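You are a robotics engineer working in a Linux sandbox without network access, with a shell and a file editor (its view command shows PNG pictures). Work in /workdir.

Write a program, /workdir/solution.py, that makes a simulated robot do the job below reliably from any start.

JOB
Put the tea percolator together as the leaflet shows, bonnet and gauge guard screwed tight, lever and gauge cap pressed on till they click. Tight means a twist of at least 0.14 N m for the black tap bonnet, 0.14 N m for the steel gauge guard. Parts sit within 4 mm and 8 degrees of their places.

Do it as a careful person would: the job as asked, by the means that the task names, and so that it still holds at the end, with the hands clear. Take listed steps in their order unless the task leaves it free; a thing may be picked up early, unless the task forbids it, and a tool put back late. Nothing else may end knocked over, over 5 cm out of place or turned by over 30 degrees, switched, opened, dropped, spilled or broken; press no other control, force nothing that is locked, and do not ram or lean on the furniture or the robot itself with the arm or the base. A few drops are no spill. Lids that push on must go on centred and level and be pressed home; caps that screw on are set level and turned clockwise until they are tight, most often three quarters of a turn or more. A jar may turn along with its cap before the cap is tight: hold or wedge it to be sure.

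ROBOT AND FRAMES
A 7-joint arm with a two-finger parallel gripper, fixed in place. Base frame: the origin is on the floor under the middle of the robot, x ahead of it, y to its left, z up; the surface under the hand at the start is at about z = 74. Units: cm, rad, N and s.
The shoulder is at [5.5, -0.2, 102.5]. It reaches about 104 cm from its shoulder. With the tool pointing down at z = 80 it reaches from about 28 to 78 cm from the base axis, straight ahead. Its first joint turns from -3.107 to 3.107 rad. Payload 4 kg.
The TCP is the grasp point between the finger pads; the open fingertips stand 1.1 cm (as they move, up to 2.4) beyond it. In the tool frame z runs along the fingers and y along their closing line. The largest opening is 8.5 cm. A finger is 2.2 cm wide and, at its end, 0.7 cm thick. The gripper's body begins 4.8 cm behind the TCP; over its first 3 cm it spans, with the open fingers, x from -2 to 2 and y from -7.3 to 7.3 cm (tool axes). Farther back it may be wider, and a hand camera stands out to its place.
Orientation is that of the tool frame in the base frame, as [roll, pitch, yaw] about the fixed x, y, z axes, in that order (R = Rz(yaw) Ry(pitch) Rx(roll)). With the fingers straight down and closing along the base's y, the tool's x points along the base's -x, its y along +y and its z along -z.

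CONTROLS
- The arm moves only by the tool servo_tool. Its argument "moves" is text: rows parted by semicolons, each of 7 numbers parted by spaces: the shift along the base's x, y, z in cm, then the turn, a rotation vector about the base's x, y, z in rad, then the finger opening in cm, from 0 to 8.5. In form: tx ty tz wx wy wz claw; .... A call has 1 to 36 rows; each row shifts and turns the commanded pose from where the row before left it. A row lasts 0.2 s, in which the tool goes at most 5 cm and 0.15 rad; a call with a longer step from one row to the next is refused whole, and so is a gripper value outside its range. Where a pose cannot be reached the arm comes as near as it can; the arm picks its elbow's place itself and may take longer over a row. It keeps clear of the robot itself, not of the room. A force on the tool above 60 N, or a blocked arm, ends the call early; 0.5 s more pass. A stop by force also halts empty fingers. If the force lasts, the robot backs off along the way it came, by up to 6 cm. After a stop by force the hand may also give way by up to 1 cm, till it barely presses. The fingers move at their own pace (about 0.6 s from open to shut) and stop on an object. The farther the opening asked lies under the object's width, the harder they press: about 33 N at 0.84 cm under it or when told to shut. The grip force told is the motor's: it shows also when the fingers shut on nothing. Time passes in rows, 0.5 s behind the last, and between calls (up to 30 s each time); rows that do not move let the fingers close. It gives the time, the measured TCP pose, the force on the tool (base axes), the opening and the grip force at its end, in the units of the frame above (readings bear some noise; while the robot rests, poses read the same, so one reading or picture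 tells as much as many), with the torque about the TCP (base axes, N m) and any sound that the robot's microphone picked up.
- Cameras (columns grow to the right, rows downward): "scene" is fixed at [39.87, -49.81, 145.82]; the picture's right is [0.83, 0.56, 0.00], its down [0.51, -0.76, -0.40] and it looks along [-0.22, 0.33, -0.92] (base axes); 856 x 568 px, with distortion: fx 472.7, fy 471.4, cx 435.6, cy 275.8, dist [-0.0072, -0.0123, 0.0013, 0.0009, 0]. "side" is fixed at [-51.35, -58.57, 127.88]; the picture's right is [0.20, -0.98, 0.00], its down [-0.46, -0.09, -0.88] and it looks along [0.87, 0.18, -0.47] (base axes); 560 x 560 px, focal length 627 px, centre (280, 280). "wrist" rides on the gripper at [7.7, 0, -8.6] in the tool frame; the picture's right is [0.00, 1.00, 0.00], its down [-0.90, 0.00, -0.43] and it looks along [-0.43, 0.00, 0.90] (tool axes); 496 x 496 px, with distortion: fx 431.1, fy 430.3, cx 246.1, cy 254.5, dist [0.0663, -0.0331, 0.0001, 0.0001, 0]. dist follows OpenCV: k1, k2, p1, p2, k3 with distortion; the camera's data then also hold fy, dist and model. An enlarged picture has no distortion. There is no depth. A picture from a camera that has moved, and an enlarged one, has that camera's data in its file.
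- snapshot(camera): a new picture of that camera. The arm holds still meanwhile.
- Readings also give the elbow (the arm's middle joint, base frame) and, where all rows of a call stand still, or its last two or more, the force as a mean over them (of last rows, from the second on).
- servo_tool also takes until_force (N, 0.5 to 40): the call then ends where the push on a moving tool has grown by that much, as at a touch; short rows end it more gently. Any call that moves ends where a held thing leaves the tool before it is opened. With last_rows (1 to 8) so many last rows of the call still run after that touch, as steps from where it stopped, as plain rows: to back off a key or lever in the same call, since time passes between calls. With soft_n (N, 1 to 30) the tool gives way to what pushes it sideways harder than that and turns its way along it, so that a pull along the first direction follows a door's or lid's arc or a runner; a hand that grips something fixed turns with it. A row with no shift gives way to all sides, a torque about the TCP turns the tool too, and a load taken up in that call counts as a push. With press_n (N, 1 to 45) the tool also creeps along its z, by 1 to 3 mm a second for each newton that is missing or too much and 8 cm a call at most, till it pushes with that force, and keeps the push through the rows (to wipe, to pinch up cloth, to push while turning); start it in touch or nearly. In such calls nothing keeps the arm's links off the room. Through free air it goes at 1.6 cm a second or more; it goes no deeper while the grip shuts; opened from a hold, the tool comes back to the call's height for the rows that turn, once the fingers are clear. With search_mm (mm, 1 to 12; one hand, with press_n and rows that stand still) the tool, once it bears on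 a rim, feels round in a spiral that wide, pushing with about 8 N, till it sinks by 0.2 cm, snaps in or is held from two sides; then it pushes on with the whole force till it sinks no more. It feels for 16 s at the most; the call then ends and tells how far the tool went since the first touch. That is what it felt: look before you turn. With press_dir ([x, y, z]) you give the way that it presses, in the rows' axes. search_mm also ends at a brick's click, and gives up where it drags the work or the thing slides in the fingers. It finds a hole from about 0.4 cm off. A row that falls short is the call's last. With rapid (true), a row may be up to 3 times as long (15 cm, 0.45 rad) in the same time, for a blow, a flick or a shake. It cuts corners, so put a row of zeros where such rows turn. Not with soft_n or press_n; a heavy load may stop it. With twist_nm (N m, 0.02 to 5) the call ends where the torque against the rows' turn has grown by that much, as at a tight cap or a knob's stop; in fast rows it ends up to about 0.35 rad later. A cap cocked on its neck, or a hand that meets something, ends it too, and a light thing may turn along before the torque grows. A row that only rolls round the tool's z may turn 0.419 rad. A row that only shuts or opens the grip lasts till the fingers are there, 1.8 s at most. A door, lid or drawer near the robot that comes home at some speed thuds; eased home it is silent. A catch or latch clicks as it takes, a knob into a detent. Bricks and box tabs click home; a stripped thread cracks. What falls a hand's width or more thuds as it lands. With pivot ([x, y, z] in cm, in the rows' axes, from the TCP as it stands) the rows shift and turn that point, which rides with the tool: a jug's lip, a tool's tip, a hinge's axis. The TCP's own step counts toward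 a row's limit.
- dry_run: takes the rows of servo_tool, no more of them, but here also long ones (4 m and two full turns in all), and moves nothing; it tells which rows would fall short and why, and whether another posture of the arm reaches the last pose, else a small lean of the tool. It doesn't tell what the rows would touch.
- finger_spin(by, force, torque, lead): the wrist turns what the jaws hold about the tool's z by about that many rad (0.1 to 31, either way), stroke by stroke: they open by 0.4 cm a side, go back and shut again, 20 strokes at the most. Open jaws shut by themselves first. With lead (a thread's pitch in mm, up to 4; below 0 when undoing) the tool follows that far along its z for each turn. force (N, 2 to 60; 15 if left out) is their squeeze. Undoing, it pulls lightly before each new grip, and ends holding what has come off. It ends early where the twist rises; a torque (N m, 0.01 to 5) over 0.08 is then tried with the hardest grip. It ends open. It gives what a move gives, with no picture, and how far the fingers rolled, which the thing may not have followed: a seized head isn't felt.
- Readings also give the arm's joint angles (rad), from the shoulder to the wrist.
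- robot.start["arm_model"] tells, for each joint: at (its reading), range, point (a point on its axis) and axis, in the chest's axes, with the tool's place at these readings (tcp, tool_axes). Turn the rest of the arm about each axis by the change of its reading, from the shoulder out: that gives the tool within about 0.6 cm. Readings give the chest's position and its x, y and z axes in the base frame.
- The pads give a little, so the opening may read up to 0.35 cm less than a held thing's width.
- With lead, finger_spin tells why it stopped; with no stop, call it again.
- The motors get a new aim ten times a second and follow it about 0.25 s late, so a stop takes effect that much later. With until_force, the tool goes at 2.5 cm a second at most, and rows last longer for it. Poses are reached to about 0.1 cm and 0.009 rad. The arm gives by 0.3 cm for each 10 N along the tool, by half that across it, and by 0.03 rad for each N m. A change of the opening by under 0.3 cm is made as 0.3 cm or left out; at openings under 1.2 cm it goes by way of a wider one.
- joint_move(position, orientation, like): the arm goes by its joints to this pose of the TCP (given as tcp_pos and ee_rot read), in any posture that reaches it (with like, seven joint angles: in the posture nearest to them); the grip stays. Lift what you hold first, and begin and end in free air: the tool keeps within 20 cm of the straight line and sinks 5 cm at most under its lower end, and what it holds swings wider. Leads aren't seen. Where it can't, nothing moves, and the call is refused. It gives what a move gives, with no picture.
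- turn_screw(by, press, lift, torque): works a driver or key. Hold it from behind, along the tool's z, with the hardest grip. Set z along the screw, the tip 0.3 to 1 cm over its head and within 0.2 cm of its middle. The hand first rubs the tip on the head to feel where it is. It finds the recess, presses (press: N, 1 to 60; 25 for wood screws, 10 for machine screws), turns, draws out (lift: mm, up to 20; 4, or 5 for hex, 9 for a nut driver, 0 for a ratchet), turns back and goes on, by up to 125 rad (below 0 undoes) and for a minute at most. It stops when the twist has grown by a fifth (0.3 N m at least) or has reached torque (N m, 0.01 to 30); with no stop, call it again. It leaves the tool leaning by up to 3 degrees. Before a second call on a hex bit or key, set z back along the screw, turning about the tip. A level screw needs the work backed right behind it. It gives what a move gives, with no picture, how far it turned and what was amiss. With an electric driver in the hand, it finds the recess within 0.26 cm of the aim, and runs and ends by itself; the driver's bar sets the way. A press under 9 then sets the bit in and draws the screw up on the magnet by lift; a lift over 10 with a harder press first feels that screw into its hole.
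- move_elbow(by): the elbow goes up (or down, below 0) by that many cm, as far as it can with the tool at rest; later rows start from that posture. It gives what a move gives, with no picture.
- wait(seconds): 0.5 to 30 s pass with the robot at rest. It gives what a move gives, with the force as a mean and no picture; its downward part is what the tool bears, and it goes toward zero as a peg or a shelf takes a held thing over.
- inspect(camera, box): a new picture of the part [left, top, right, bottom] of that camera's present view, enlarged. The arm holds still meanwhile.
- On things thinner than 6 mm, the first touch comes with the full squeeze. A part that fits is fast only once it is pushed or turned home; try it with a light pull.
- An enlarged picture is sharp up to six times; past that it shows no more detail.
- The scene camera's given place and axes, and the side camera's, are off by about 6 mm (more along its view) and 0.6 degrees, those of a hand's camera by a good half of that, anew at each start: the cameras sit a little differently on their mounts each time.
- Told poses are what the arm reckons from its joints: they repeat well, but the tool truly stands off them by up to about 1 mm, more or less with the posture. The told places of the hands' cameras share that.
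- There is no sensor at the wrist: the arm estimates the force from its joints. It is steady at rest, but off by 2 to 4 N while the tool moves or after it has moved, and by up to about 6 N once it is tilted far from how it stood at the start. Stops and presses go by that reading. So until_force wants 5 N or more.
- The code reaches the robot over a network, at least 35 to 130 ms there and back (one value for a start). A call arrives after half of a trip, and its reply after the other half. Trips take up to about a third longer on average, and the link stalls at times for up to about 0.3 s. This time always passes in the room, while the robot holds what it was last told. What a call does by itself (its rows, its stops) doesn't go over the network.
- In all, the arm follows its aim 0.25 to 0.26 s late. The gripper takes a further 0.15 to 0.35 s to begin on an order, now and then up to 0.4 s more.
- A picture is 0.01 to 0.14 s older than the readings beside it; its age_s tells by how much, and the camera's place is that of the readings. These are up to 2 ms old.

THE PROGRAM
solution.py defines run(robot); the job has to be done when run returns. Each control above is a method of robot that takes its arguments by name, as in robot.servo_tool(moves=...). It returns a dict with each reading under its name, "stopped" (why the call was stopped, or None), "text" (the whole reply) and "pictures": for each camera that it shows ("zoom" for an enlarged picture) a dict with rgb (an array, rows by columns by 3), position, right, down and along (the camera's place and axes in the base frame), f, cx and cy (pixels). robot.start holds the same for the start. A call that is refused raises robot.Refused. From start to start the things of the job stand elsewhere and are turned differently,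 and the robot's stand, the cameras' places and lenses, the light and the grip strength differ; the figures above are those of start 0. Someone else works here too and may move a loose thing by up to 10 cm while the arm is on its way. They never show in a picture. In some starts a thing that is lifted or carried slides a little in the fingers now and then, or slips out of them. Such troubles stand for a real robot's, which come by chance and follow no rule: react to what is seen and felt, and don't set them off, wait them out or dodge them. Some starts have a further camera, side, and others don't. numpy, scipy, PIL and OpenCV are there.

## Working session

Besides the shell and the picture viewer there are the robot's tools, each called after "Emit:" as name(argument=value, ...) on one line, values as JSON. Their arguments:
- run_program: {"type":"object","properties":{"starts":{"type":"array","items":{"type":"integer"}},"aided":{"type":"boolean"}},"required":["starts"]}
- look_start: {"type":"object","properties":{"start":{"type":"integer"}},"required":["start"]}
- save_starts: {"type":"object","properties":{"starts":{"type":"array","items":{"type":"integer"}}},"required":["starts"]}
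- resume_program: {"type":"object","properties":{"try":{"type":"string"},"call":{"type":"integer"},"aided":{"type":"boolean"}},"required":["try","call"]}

Start 0 reads:
clock: 0.0
tcp_pos: [19.69, -32.01, 112.14]
ee_rot: [3.14, -0.004, -3.141]
contact_force: [0.0, 0.0, 0.0]
moment: [0.0, 0.0, 0.0]
width: 8.53
gripper_force: 0.0
joint angles: [-1.138, 0.082, 0.033, 1.531, -0.002, 1.532, -1.97]
elbow: [7.0, -3.42, 144.39]
chest position: [0.01, -0.01, 102.48]
chest axes: [[1.0, 0.0, 0.0], [0.0, 1.0, 0.0], [0.0, 0.0, 1.0]]
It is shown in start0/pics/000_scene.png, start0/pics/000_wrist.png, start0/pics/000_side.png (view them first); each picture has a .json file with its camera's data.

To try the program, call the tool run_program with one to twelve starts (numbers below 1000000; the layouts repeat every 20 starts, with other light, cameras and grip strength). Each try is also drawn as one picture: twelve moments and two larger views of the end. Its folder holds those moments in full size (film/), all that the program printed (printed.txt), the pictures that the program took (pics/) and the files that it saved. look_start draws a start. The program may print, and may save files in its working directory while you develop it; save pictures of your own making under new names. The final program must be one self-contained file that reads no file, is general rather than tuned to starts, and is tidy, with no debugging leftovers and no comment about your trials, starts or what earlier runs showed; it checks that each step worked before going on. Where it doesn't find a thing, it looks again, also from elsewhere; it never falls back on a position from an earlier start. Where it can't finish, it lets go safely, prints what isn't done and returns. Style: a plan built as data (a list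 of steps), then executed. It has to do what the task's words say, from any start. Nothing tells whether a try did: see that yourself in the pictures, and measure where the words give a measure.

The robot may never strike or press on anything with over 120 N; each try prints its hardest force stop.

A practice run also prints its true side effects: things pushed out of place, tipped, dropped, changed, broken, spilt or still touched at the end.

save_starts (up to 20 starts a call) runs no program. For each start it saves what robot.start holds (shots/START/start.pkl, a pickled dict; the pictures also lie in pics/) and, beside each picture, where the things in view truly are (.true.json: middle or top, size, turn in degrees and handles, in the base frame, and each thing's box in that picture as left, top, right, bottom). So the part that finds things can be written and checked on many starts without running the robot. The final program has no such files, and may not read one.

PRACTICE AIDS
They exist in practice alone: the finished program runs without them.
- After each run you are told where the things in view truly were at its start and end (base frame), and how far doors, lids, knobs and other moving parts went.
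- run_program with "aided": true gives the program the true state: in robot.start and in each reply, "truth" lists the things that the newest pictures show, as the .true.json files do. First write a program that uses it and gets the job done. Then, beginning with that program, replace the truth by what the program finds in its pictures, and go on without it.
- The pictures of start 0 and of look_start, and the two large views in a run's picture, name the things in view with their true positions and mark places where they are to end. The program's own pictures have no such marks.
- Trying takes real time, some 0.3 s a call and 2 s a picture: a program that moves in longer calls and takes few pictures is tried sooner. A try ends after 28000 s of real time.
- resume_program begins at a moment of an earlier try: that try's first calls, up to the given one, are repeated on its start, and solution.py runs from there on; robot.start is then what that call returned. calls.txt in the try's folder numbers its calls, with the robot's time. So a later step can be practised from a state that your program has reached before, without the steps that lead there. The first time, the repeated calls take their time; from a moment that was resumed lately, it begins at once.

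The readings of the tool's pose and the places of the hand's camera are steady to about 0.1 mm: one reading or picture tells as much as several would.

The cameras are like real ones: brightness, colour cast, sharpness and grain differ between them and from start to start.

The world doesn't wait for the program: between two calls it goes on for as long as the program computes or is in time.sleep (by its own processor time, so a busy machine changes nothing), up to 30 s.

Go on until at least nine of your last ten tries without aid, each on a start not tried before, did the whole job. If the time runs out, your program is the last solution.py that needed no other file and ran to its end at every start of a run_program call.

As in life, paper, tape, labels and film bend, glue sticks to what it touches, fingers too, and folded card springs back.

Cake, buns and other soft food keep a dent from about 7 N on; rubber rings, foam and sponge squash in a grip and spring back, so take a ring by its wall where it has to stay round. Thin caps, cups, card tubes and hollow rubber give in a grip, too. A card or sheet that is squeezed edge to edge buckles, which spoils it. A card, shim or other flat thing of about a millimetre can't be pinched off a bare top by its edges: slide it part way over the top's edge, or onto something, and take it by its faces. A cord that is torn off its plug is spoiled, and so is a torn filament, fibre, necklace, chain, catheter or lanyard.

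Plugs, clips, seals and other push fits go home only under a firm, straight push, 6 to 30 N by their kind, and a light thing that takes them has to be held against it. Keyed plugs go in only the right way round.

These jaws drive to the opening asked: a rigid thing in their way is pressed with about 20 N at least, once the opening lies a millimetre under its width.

```bash
cd /workdir; ls -laR . | head -50; cat start0/pics/*.json
```

```text
.:
total 16
drwxr-xr-x  4 agent agent 4096 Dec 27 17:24 .
drwxr-xr-x 22 root  root  4096 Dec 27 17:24 ..
drwxr-xr-x  2 agent agent 4096 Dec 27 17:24 pics
drwxr-xr-x  3 agent agent 4096 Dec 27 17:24 start0

./pics:
total 8
drwxr-xr-x 2 agent agent 4096 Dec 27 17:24 .
drwxr-xr-x 4 agent agent 4096 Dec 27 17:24 ..

./start0:
total 12
drwxr-xr-x 3 agent agent 4096 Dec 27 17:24 .
drwxr-xr-x 4 agent agent 4096 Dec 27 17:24 ..
drwxr-xr-x 2 agent agent 4096 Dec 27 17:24 pics

./start0/pics:
total 1444
drwxr-xr-x 2 agent agent   4096 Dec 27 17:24 .
drwxr-xr-x 3 agent agent   4096 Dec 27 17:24 ..
-rw-r--r-- 1 agent agent    275 Jan  1  1970 000_scene.json
-rw-r--r-- 1 agent agent 587433 Jan  1  1970 000_scene.png
-rw-r--r-- 1 agent agent    196 Jan  1  1970 000_side.json
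-rw-r--r-- 1 agent agent 497032 Jan  1  1970 000_side.png
-rw-r--r-- 1 agent agent    272 Jan  1  1970 000_wrist.json
-rw-r--r-- 1 agent agent 367624 Jan  1  1970 000_wrist.png
{"position": [39.87, -49.81, 145.82], "right": [0.8276, 0.5612, 0.0], "down": [0.5149, -0.7593, -0.3979], "along": [-0.2233, 0.3293, -0.9174], "f": 472.7, "cx": 435.6, "cy": 275.8, "fy": 471.4, "dist": [-0.0072, -0.0123, 0.0013, 0.0009, 0], "model": "radial", "age_s": 0.032}{"position": [-51.35, -58.57, 127.88], "right": [0.1984, -0.9801, 0.0], "down": [-0.4596, -0.093, -0.8832], "along": [0.8657, 0.1752, -0.469], "f": 626.8, "cx": 280.0, "cy": 280.0, "age_s": 0.036}{"position": [11.88, -31.89, 120.9], "right": [-0.0004, 1.0, 0.0024], "down": [0.9039, -0.0007, 0.4277], "along": [0.4277, 0.0023, -0.9039], "f": 431.1, "cx": 246.1, "cy": 254.5, "fy": 430.3, "dist": [0.0663, -0.0331, 0.0001, 0.0001, 0], "model": "radial", "age_s": 0.035}
```

View /workdir/start0/pics/000_scene.png

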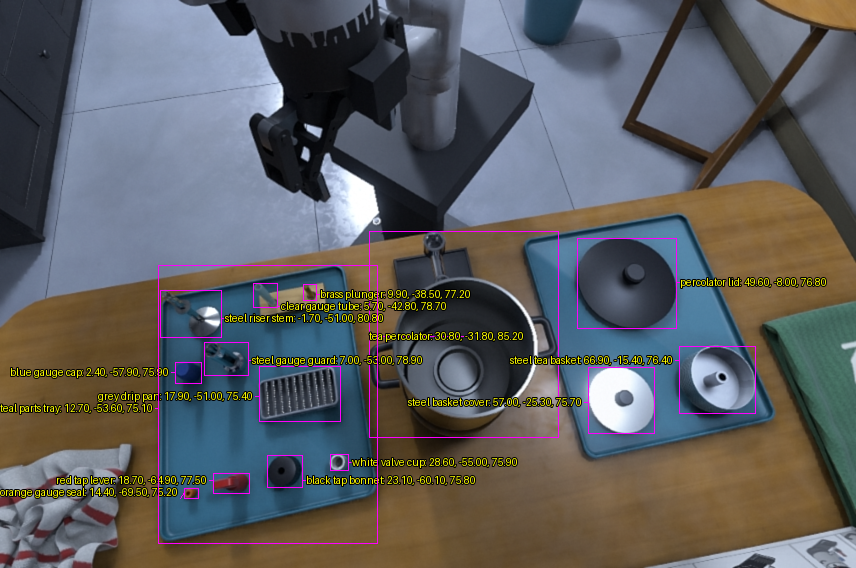

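View /workdir/start0/pics/000_wrist.png

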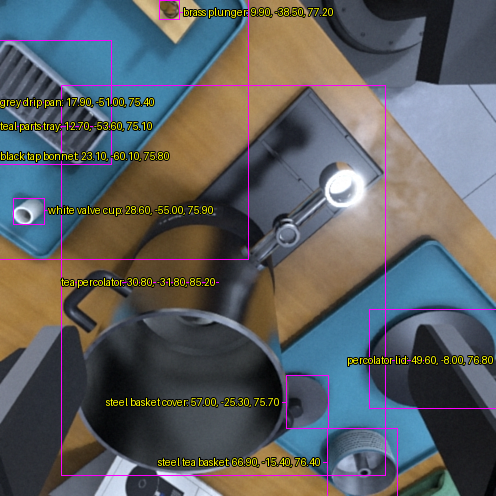

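View /workdir/start0/pics/000_side.png

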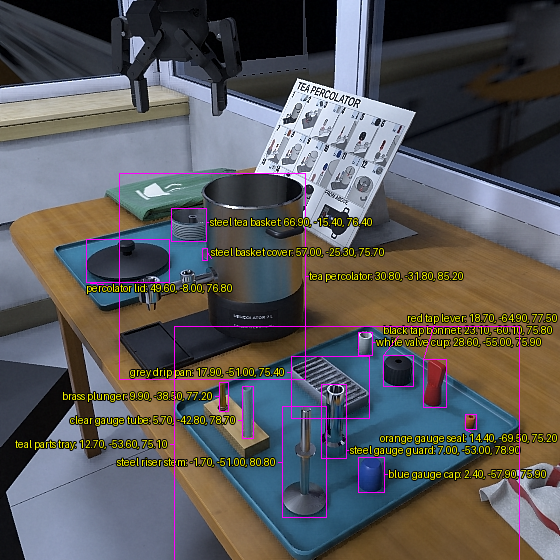

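Emit:
save_starts(starts=[0,1,2,3,4,5,6,7,8,9,10,11,12,13,14,15,16,17,18,19])

```text
shots/0: start.pkl, pics/000_scene.true.json, pics/000_wrist.true.json, pics/000_side.true.json
shots/1: start.pkl, pics/000_scene.true.json, pics/000_wrist.true.json, pics/000_side.true.json
shots/2: start.pkl, pics/000_scene.true.json, pics/000_wrist.true.json, pics/000_side.true.json
shots/3: start.pkl, pics/000_scene.true.json, pics/000_wrist.true.json, pics/000_side.true.json
shots/4: start.pkl, pics/000_scene.true.json, pics/000_wrist.true.json, pics/000_side.true.json
shots/5: start.pkl, pics/000_scene.true.json, pics/000_wrist.true.json, pics/000_side.true.json
shots/6: start.pkl, pics/000_scene.true.json, pics/000_wrist.true.json, pics/000_side.true.json
shots/7: start.pkl, pics/000_scene.true.json, pics/000_wrist.true.json, pics/000_side.true.json
shots/8: start.pkl, pics/000_scene.true.json, pics/000_wrist.true.json, pics/000_side.true.json
shots/9: start.pkl, pics/000_scene.true.json, pics/000_wrist.true.json, pics/000_side.true.json
shots/10: start.pkl, pics/000_scene.true.json, pics/000_wrist.true.json, pics/000_side.true.json
shots/11: start.pkl, pics/000_scene.true.json, pics/000_wrist.true.json, pics/000_side.true.json
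shots/12: start.pkl, pics/000_scene.true.json, pics/000_wrist.true.json, pics/000_side.true.json
shots/13: start.pkl, pics/000_scene.true.json, pics/000_wrist.true.json, pics/000_side.true.json
shots/14: start.pkl, pics/000_scene.true.json, pics/000_wrist.true.json, pics/000_side.true.json
shots/15: start.pkl, pics/000_scene.true.json, pics/000_wrist.true.json, pics/000_side.true.json
shots/16: start.pkl, pics/000_scene.true.json, pics/000_wrist.true.json, pics/000_side.true.json
shots/17: start.pkl, pics/000_scene.true.json, pics/000_wrist.true.json, pics/000_side.true.json
shots/18: start.pkl, pics/000_scene.true.json, pics/000_wrist.true.json, pics/000_side.true.json
shots/19: start.pkl, pics/000_scene.true.json, pics/000_wrist.true.json, pics/000_side.true.json
```

```bash
cd /workdir; nproc; free -g; python3 -c "
import numpy, scipy, cv2, PIL; print(numpy.__version__, scipy.__version__, cv2.__version__, PIL.__version__)"; python3 --version; pip list 2>/dev/null
```

```text
2
               total        used        free      shared  buff/cache   available
Mem:               3           0           3           0           0           3
Swap:              0           0           0
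2.3.5 1.16.1 4.12.0 12.3.0
Python 3.13.15
```

```bash
cd /workdir; ls shots/0/pics; cat shots/0/pics/000_scene.true.json; echo; python3 -c "
import pickle
s=pickle.load(open('shots/0/start.pkl','rb'))
for k,v in s.items():
    if k!='pictures': print(k, repr(v))
for k,v in s['pictures'].items(): print(k,{a:(b if a!='rgb' else b.shape) for a,b in v.items()})
"
```

```text
000_scene.json
000_scene.png
000_scene.true.json
000_side.json
000_side.png
000_side.true.json
000_wrist.json
000_wrist.png
000_wrist.true.json
{"time_s": 0.0, "things": [{"name": "tea percolator", "centre": [30.8, -31.8, 85.2], "size": [21.9, 29.3, 22.5], "yaw": -135.0, "tilt": 0, "foot_top_z": [74.0, 96.5], "box": [369, 231, 558, 437]}, {"name": "white valve cup", "centre": [28.6, -55.0, 75.9], "size": [1.9, 1.9, 3.0], "yaw": -134.0, "tilt": 0, "foot_top_z": [74.4, 77.4], "box": [330, 454, 348, 470]}, {"name": "brass plunger", "centre": [9.9, -38.5, 77.2], "size": [1.2, 1.2, 5.6], "yaw": -134.0, "tilt": 0, "foot_top_z": [74.4, 80.0], "box": [303, 284, 316, 300]}, {"name": "orange gauge seal", "centre": [14.4, -69.5, 75.2], "size": [1.2, 1.2, 1.6], "yaw": -134.0, "tilt": 0, "foot_top_z": [74.4, 76.0], "box": [184, 488, 198, 498]}, {"name": "clear gauge tube", "centre": [5.7, -42.8, 78.7], "size": [1.2, 1.2, 8.6], "yaw": -134.0, "tilt": 0, "foot_top_z": [74.4, 83.0], "box": [253, 283, 277, 307]}, {"name": "steel riser stem", "centre": [-1.7, -51.0, 80.8], "size": [4.8, 4.8, 12.8], "yaw": -134.0, "tilt": 0, "foot_top_z": [74.4, 87.2], "box": [160, 290, 221, 337]}, {"name": "steel tea basket", "centre": [66.9, -15.4, 76.4], "size": [9.1, 9.1, 4.0], "yaw": -135.0, "tilt": 0, "foot_top_z": [74.4, 78.4], "box": [679, 346, 755, 413]}, {"name": "steel basket cover", "centre": [57.0, -25.3, 75.7], "size": [9.4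, 9.4, 2.6], "yaw": -135.0, "tilt": 0, "foot_top_z": [74.4, 77.0], "box": [588, 367, 654, 433]}, {"name": "percolator lid", "centre": [49.6, -8.0, 76.8], "size": [15.6, 15.6, 4.9], "yaw": -135.0, "tilt": 0, "foot_top_z": [74.4, 79.3], "box": [577, 238, 676, 328]}, {"name": "grey drip pan", "centre": [17.9, -51.0, 75.4], "size": [11.0, 5.6, 2.0], "yaw": -134.0, "tilt": 0, "foot_top_z": [74.4, 76.4], "box": [259, 366, 340, 421]}, {"name": "black tap bonnet", "centre": [23.1, -60.1, 75.8], "size": [4.0, 4.0, 2.8], "yaw": -134.0, "tilt": 0, "foot_top_z": [74.4, 77.2], "box": [267, 455, 302, 487]}, {"name": "red tap lever", "centre": [18.7, -64.9, 77.5], "size": [2.5, 2.3, 6.2], "yaw": -134.0, "tilt": 0, "foot_top_z": [74.4, 80.6], "box": [213, 473, 249, 493]}, {"name": "steel gauge guard", "centre": [7.0, -53.0, 78.9], "size": [3.0, 3.0, 9.0], "yaw": -134.0, "tilt": 0, "foot_top_z": [74.4, 83.4], "box": [204, 342, 248, 375]}, {"name": "blue gauge cap", "centre": [2.4, -57.9, 75.9], "size": [2.8, 2.8, 3.1], "yaw": -134.0, "tilt": 0, "foot_top_z": [74.4, 77.5], "box": [175, 362, 201, 383]}, {"name": "teal parts tray", "centre": [12.7, -53.6, 75.1], "size": [29.0, 35.0, 2.2], "yaw": -134.0, "tilt": 0, "foot_top_z": [74.0, 76.2], "box": [158, 265, 377, 543]}]}
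stopped None
text 'clock: 0.0\ntcp_pos: [19.69, -32.01, 112.14]\nee_rot: [3.14, -0.004, -3.141]\ncontact_force: [0.0, 0.0, 0.0]\nmoment: [0.0, 0.0, 0.0]\nwidth: 8.53\ngripper_force: 0.0\njoint angles: [-1.138, 0.082, 0.033, 1.531, -0.002, 1.532, -1.97]\nelbow: [7.0, -3.42, 144.39]\nchest position: [0.01, -0.01, 102.48]\nchest axes: [[1.0, 0.0, 0.0], [0.0, 1.0, 0.0], [0.0, 0.0, 1.0]]'
clock 0.0
tcp_pos [19.69, -32.01, 112.14]
ee_rot [3.14, -0.004, -3.141]
contact_force [0.0, 0.0, 0.0]
moment [0.0, 0.0, 0.0]
width 8.53
gripper_force 0.0
joint angles [-1.138, 0.082, 0.033, 1.531, -0.002, 1.532, -1.97]
elbow [7.0, -3.42, 144.39]
chest position [0.01, -0.01, 102.48]
chest axes [[1.0, 0.0, 0.0], [0.0, 1.0, 0.0], [0.0, 0.0, 1.0]]
arm_model {'at': [-1.13813, 0.08238, 0.03368, 1.53065, -0.00105, 1.53188, -1.97013], 'range': [[-3.05433, 3.05433], [-2.19911, 2.19911], [-3.05433, 3.05433], [0.03491, 2.53073], [-3.05433, 3.05433], [-2.04204, 2.04204], [-3.05433, 3.05433]], 'point': [[6.0, 0.0, -12.84], [5.51, -0.23, 0.0], [5.66, -2.07, 20.97], [6.97, -3.39, 41.93], [15.65, -22.33, 41.05], [19.78, -32.08, 40.6], [19.75, -32.03, 23.86]], 'axis': [[0.0, 0.0, 1.0], [0.9078, 0.4193, 0.0], [-0.0345, 0.0748, -0.9966], [0.9214, 0.3887, -0.0028], [-0.3882, 0.9206, 0.0422], [0.9214, 0.3886, -0.0017], [0.0028, -0.0024, 1.0]], 'slides': [False, False, False, False, False, False, False], 'tcp': [19.71, -31.99, 9.65], 'tool_axes': [[-1.0, 0.0001, 0.0028], [0.0002, 1.0, 0.0024], [-0.0028, 0.0024, -1.0]]}
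scene {'position': array([ 39.87, -49.81, 145.82]), 'right': array([0.8276, 0.5612, 0.    ]), 'down': array([ 0.5149, -0.7593, -0.3979]), 'along': array([-0.2233,  0.3293, -0.9174]), 'f': 472.7, 'cx': 435.6, 'cy': 275.8, 'fy': 471.4, 'dist': array([-0.0072, -0.0123,  0.0013,  0.0009,  0.    ]), 'model': 'radial', 'age_s': 0.032, 'rgb': (568, 856, 3)}
wrist {'position': array([ 11.88, -31.89, 120.9 ]), 'right': array([-4.0e-04,  1.0e+00,  2.4e-03]), 'down': array([ 9.039e-01, -7.000e-04,  4.277e-01]), 'along': array([ 0.4277,  0.0023, -0.9039]), 'f': 431.1, 'cx': 246.1, 'cy': 254.5, 'fy': 430.3, 'dist': array([ 0.0663, -0.0331,  0.0001,  0.0001,  0.    ]), 'model': 'radial', 'age_s': 0.035, 'rgb': (496, 496, 3)}
side {'position': array([-51.35, -58.57, 127.88]), 'right': array([ 0.1984, -0.9801,  0.    ]), 'down': array([-0.4596, -0.093 , -0.8832]), 'along': array([ 0.8657,  0.1752, -0.469 ]), 'f': 626.8, 'cx': 280.0, 'cy': 280.0, 'age_s': 0.036, 'rgb': (560, 560, 3)}
```

```bash
cd /workdir; python3 -c "
from PIL import Image
for cam,w,h in (('scene',428,284),):
    for b in range(2):
        im=Image.new('RGB',(3*642,4*426))
        for i in range(10):
            p=Image.open(f'shots/{b*10+i}/pics/000_{cam}.png').resize((642,426))
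            im.paste(p,((i%3)*642,(i//3)*426))
        im.save(f'pics/m_{cam}_{b}.png')
"
```

```text
(no output)
```

View /workdir/pics/m_scene_0.png

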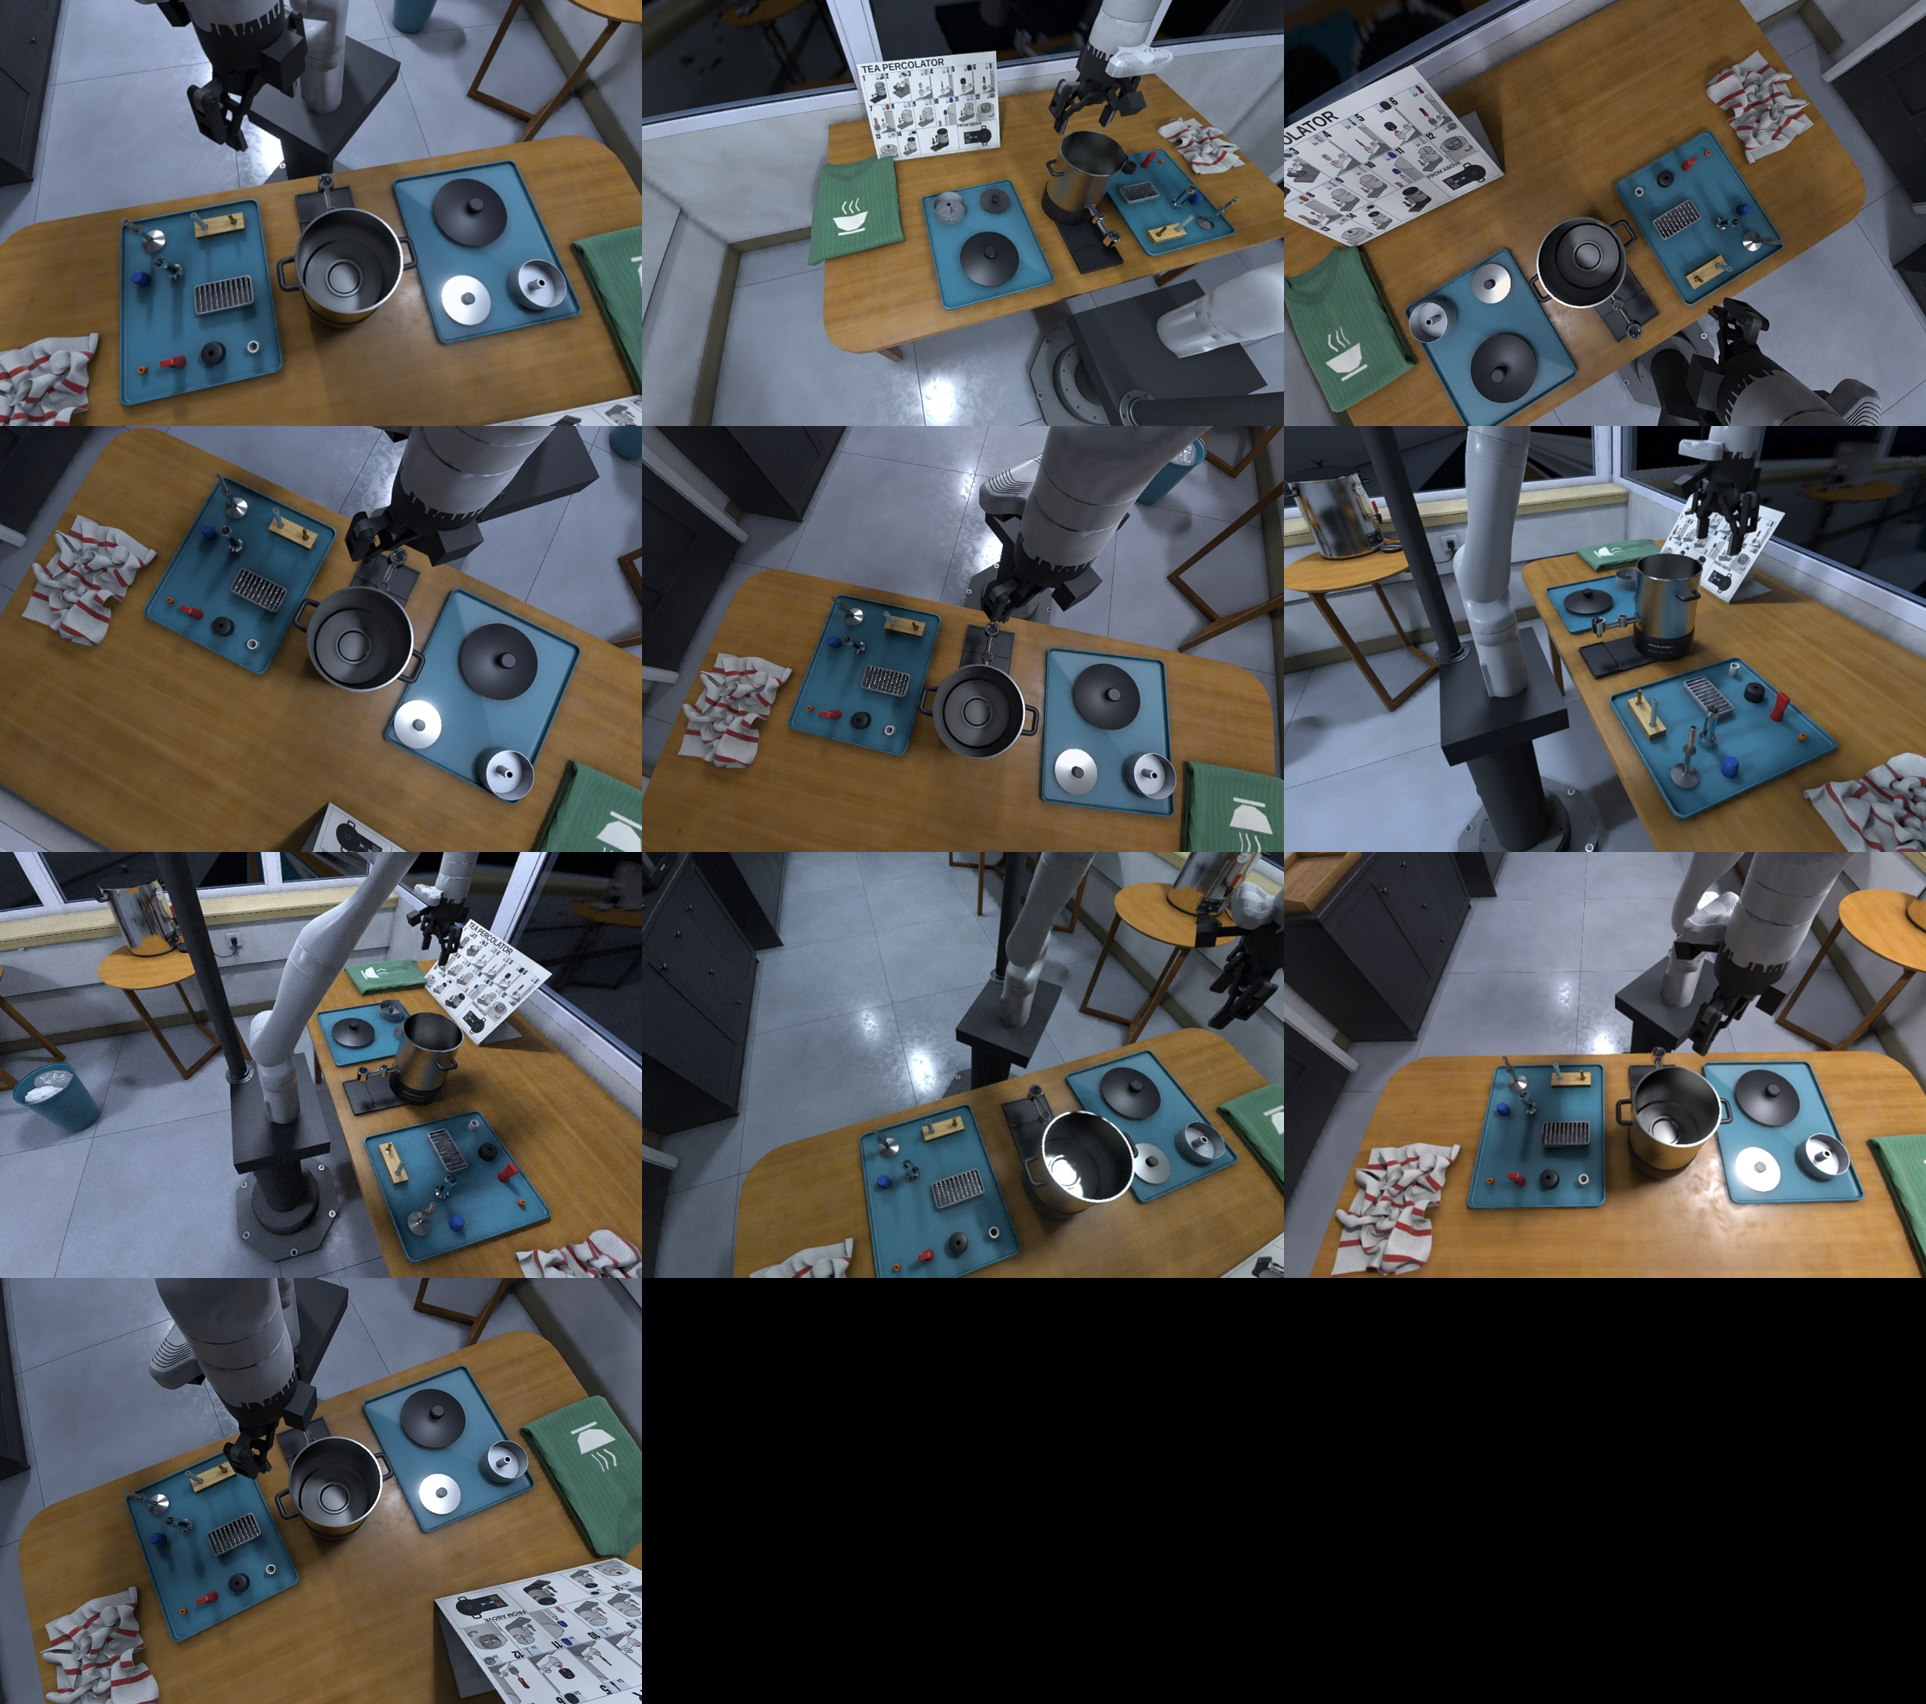

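View /workdir/pics/m_scene_1.png

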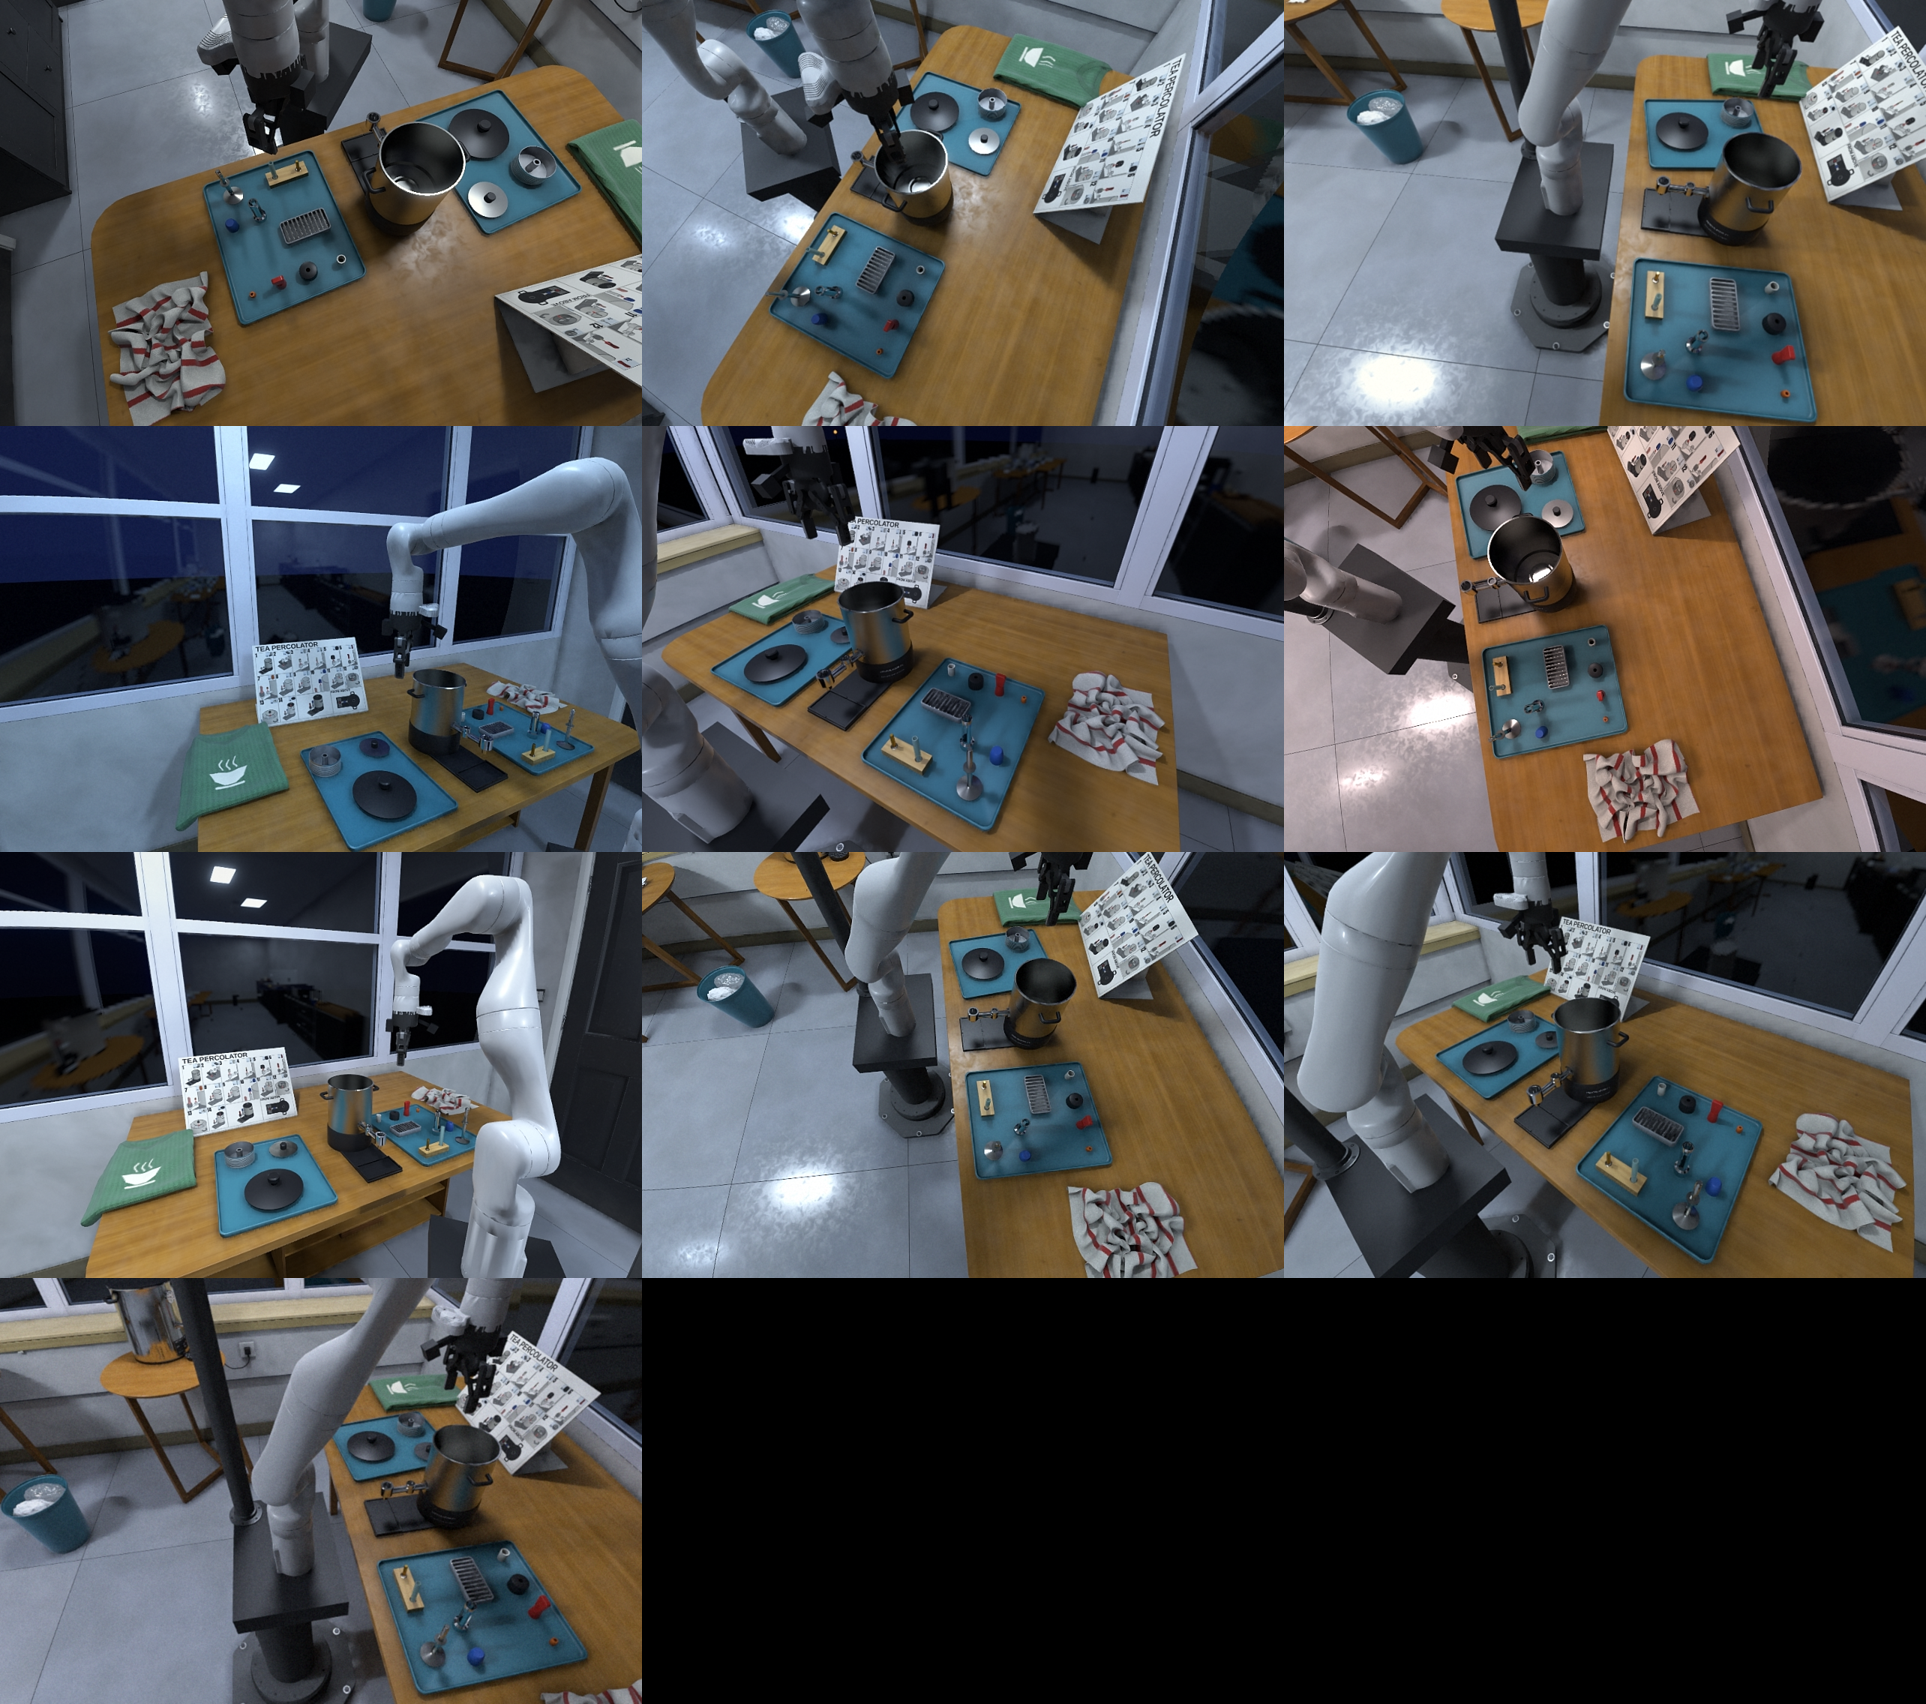

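```bash
cd /workdir; python3 -c "
import pickle,json
for i in range(20):
    s=pickle.load(open(f'shots/{i}/start.pkl','rb'))
    T={}
    for c in ('scene','wrist','side'):
        for t in json.load(open(f'shots/{i}/pics/000_{c}.true.json'))['things']: T[t['name']]=t
    p=T['tea percolator']
    print(i,s['tcp_pos'],s['ee_rot'],s['chest position'],s['pictures']['scene']['position'],list(s['pictures']),p['centre'],p['size'],p['yaw'],p['foot_top_z'],len(T))
    if i<3:
        for k,t in T.items(): print('    ',k,t['centre'],t['size'],t['yaw'],t['foot_top_z'])
"
```

```text
0 [19.69, -32.01, 112.14] [3.14, -0.004, -3.141] [0.01, -0.01, 102.48] [ 39.87 -49.81 145.82] ['scene', 'wrist', 'side'] [30.8, -31.8, 85.2] [21.9, 29.3, 22.5] -135.0 [74.0, 96.5] 15
     tea percolator [30.8, -31.8, 85.2] [21.9, 29.3, 22.5] -135.0 [74.0, 96.5]
     white valve cup [28.6, -55.0, 75.9] [1.9, 1.9, 3.0] -134.0 [74.4, 77.4]
     brass plunger [9.9, -38.5, 77.2] [1.2, 1.2, 5.6] -134.0 [74.4, 80.0]
     orange gauge seal [14.4, -69.5, 75.2] [1.2, 1.2, 1.6] -134.0 [74.4, 76.0]
     clear gauge tube [5.7, -42.8, 78.7] [1.2, 1.2, 8.6] -134.0 [74.4, 83.0]
     steel riser stem [-1.7, -51.0, 80.8] [4.8, 4.8, 12.8] -134.0 [74.4, 87.2]
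     steel tea basket [66.9, -15.4, 76.4] [9.1, 9.1, 4.0] -135.0 [74.4, 78.4]
     steel basket cover [57.0, -25.3, 75.7] [9.4, 9.4, 2.6] -135.0 [74.4, 77.0]
     percolator lid [49.6, -8.0, 76.8] [15.6, 15.6, 4.9] -135.0 [74.4, 79.3]
     grey drip pan [17.9, -51.0, 75.4] [11.0, 5.6, 2.0] -134.0 [74.4, 76.4]
     black tap bonnet [23.1, -60.1, 75.8] [4.0, 4.0, 2.8] -134.0 [74.4, 77.2]
     red tap lever [18.7, -64.9, 77.5] [2.5, 2.3, 6.2] -134.0 [74.4, 80.6]
     steel gauge guard [7.0, -53.0, 78.9] [3.0, 3.0, 9.0] -134.0 [74.4, 83.4]
     blue gauge cap [2.4, -57.9, 75.9] [2.8, 2.8, 3.1] -134.0 [74.4, 77.5]
     teal parts tray [12.7, -53.6, 75.1] [29.0, 35.0, 2.2] -134.0 [74.0, 76.2]
1 [42.02, 18.63, 110.18] [3.142, 0.0, 3.141] [0.01, -0.0, 102.49] [  5.32  49.91 145.87] ['scene', 'wrist', 'side'] [39.5, 9.0, 85.2] [21.9, 29.3, 22.5] -90.0 [74.0, 96.5] 15
     tea percolator [39.5, 9.0, 85.2] [21.9, 29.3, 22.5] -90.0 [74.0, 96.5]
     white valve cup [54.5, -9.0, 75.9] [1.9, 1.9, 3.0] -90.0 [74.4, 77.4]
     brass plunger [29.5, -10.0, 77.2] [1.2, 1.2, 5.6] -90.0 [74.4, 80.0]
     orange gauge seal [54.2, -29.3, 75.2] [1.2, 1.2, 1.6] -90.0 [74.4, 76.0]
     clear gauge tube [29.5, -16.0, 78.7] [1.2, 1.2, 8.6] -90.0 [74.4, 83.0]
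     steel riser stem [29.8, -27.0, 80.8] [4.8, 4.8, 12.8] -90.0 [74.4, 87.2]
     steel tea basket [52.5, 44.0, 76.4] [9.1, 9.1, 4.0] -90.0 [74.4, 78.4]
     steel basket cover [52.5, 30.0, 75.7] [9.4, 9.4, 2.6] -90.0 [74.4, 77.0]
     percolator lid [35.0, 37.0, 76.8] [15.6, 15.6, 4.9] -90.0 [74.4, 79.3]
     grey drip pan [44.0, -13.5, 75.4] [11.0, 5.6, 2.0] -90.0 [74.4, 76.4]
     black tap bonnet [54.0, -16.5, 75.8] [4.0, 4.0, 2.8] -90.0 [74.4, 77.2]
     red tap lever [54.2, -23.0, 77.5] [2.5, 2.3, 6.2] -90.0 [74.4, 80.6]
     steel gauge guard [37.5, -22.5, 78.9] [3.0, 3.0, 9.0] -90.0 [74.4, 83.4]
     blue gauge cap [37.5, -29.2, 75.9] [2.8, 2.8, 3.1] -90.0 [74.4, 77.5]
     teal parts tray [42.0, 37.0, 74.7] [29.0, 35.0, 1.4] -90.0 [74.0, 75.4]
2 [23.72, -39.41, 106.64] [-3.14, 0.0, 3.14] [-0.03, -0.01, 102.48] [ 40.02 -50.06 145.77] ['scene', 'wrist', 'side'] [38.6, -40.4, 85.2] [21.9, 29.3, 22.5] -132.0 [74.0, 96.5] 15
     tea percolator [38.6, -40.4, 85.2] [21.9, 29.3, 22.5] -132.0 [74.0, 96.5]
     white valve cup [35.7, -62.6, 75.9] [1.9, 1.9, 3.0] -135.0 [74.4, 77.4]
     brass plunger [17.3, -45.6, 77.2] [1.2, 1.2, 5.6] -135.0 [74.4, 80.0]
     orange gauge seal [21.1, -76.7, 75.2] [1.2, 1.2, 1.6] -135.0 [74.4, 76.0]
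     clear gauge tube [13.1, -49.9, 78.7] [1.2, 1.2, 8.6] -135.0 [74.4, 83.0]
     steel riser stem [5.5, -57.8, 80.8] [4.8, 4.8, 12.8] -135.0 [74.4, 87.2]
     steel tea basket [75.6, -20.9, 76.4] [9.1, 9.1, 4.0] 51.0 [74.4, 78.4]
     steel basket cover [65.1, -32.2, 75.7] [9.4, 9.4, 2.6] 25.0 [74.4, 77.0]
     percolator lid [56.7, -14.2, 76.8] [15.6, 15.6, 4.9] -134.0 [74.4, 79.3]
     grey drip pan [25.1, -58.3, 75.4] [11.0, 5.6, 2.0] -135.0 [74.4, 76.4]
     black tap bonnet [30.1, -67.5, 75.8] [4.0, 4.0, 2.8] -135.0 [74.4, 77.2]
     red tap lever [25.6, -72.3, 77.5] [2.5, 2.3, 6.2] -135.0 [74.4, 80.6]
     steel gauge guard [14.1, -60.1, 78.9] [3.0, 3.0, 9.0] -135.0 [74.4, 83.4]
     blue gauge cap [9.4, -64.8, 75.9] [2.8, 2.8, 3.1] -135.0 [74.4, 77.5]
     teal parts tray [19.8, -60.8, 75.1] [29.0, 35.0, 2.2] -135.0 [74.0, 76.2]
3 [27.67, -36.73, 107.29] [-3.142, 0.0, 3.141] [0.01, -0.0, 102.48] [ 39.93 -49.98 145.77] ['scene', 'wrist', 'side'] [30.7, -39.2, 85.2] [21.9, 29.3, 22.5] -135.0 [74.0, 96.5] 15
4 [30.8, -34.16, 109.63] [-3.14, 0.002, 3.141] [0.0, 0.02, 102.47] [ 39.85 -49.9  145.79] ['scene', 'wrist', 'side'] [34.4, -42.7, 85.2] [21.9, 29.3, 22.5] -133.0 [74.0, 96.5] 14
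5 [46.48, -15.8, 107.32] [3.141, 0.0, -3.14] [0.0, -0.0, 102.49] [  5.19 -64.56 130.02] ['scene', 'wrist', 'side'] [39.5, -1.0, 85.2] [21.9, 29.3, 22.5] -90.0 [74.0, 96.5] 14
6 [52.04, 15.56, 108.66] [3.14, 0.0, 3.142] [-0.0, -0.0, 102.5] [  5.1  -49.61 145.93] ['scene', 'wrist', 'side'] [39.5, -1.0, 85.2] [21.9, 29.3, 22.5] -90.0 [74.0, 96.5] 16
7 [43.23, -15.68, 112.04] [3.141, 0.0, -3.142] [0.02, 0.0, 102.47] [ 21.85 -64.71 145.87] ['scene', 'wrist', 'side'] [29.0, -37.6, 85.2] [21.9, 29.3, 22.5] -138.0 [74.0, 96.5] 15
8 [31.36, -33.64, 110.46] [-3.141, 0.0, -3.14] [0.01, 0.01, 102.5] [ 39.78 -64.78 145.86] ['scene', 'wrist', 'side'] [27.2, -35.7, 85.2] [21.9, 29.3, 22.5] -135.0 [74.0, 96.5] 15
9 [27.16, -37.13, 108.14] [-3.14, -0.002, -3.141] [-0.0, -0.0, 102.48] [ 39.95 -49.86 145.79] ['scene', 'wrist', 'side'] [30.7, -32.1, 85.2] [21.9, 29.3, 22.5] -135.0 [74.0, 96.5] 15
10 [20.04, -38.06, 102.78] [3.141, 0.0, 3.141] [0.02, -0.01, 102.47] [ 39.9  -64.8  145.81] ['scene', 'wrist', 'side'] [37.8, -25.1, 85.2] [21.9, 29.3, 22.5] -135.0 [74.0, 96.5] 15
11 [37.47, -33.22, 105.0] [-3.14, 0.0, -3.141] [-0.02, 0.0, 102.47] [ 40.07 -64.81 145.8 ] ['scene', 'wrist', 'side'] [34.3, -28.6, 85.2] [21.9, 29.3, 22.5] -135.0 [74.0, 96.5] 15
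12 [44.89, 9.96, 107.16] [-3.141, 0.0, 3.141] [0.0, -0.01, 102.45] [ 21.97 -49.67 145.87] ['scene', 'wrist', 'side'] [40.4, -0.7, 85.2] [21.9, 29.3, 22.5] -92.0 [74.0, 96.5] 15
13 [49.48, -22.49, 105.17] [3.14, 0.002, 3.14] [0.01, -0.01, 102.48] [ 40.22  49.47 130.22] ['scene', 'wrist', 'side'] [36.0, -37.0, 85.2] [21.9, 29.3, 22.5] -132.0 [74.0, 96.5] 15
14 [43.29, 0.75, 112.1] [-3.141, 0.0, 3.14] [0.0, -0.0, 102.47] [  5.43 -49.79 130.01] ['scene', 'wrist', 'side'] [42.7, -0.7, 85.2] [21.9, 29.3, 22.5] -89.0 [74.0, 96.5] 14
15 [44.02, -29.77, 104.57] [-3.14, 0.0, 3.14] [-0.02, -0.01, 102.47] [ 22.09 -64.94 145.78] ['scene', 'wrist', 'side'] [30.7, -32.1, 85.2] [21.9, 29.3, 22.5] -135.0 [74.0, 96.5] 15
16 [27.43, -39.72, 105.7] [3.141, 0.0, -3.142] [0.02, -0.0, 102.48] [ 22.18  49.46 130.2 ] ['scene', 'wrist', 'side'] [38.6, -33.6, 85.2] [21.9, 29.3, 22.5] -136.0 [74.0, 96.5] 15
17 [45.25, 3.05, 109.48] [-3.141, -0.002, 3.141] [0.0, -0.01, 102.48] [ 22.02 -49.75 145.83] ['scene', 'wrist', 'side'] [39.5, -6.0, 85.2] [21.9, 29.3, 22.5] -90.0 [74.0, 96.5] 15
18 [49.92, 6.26, 102.51] [3.14, -0.002, 3.141] [0.01, 0.0, 102.47] [  5.36 -49.73 129.98] ['scene', 'wrist', 'side'] [39.5, -11.0, 85.2] [21.9, 29.3, 22.5] -90.0 [74.0, 96.5] 16
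19 [42.3, 8.13, 110.13] [3.14, 0.002, 3.14] [-0.01, 0.02, 102.49] [  5.07 -49.59 145.94] ['scene', 'wrist', 'side'] [41.3, 9.2, 85.2] [21.9, 29.3, 22.5] -90.0 [74.0, 96.5] 15
```

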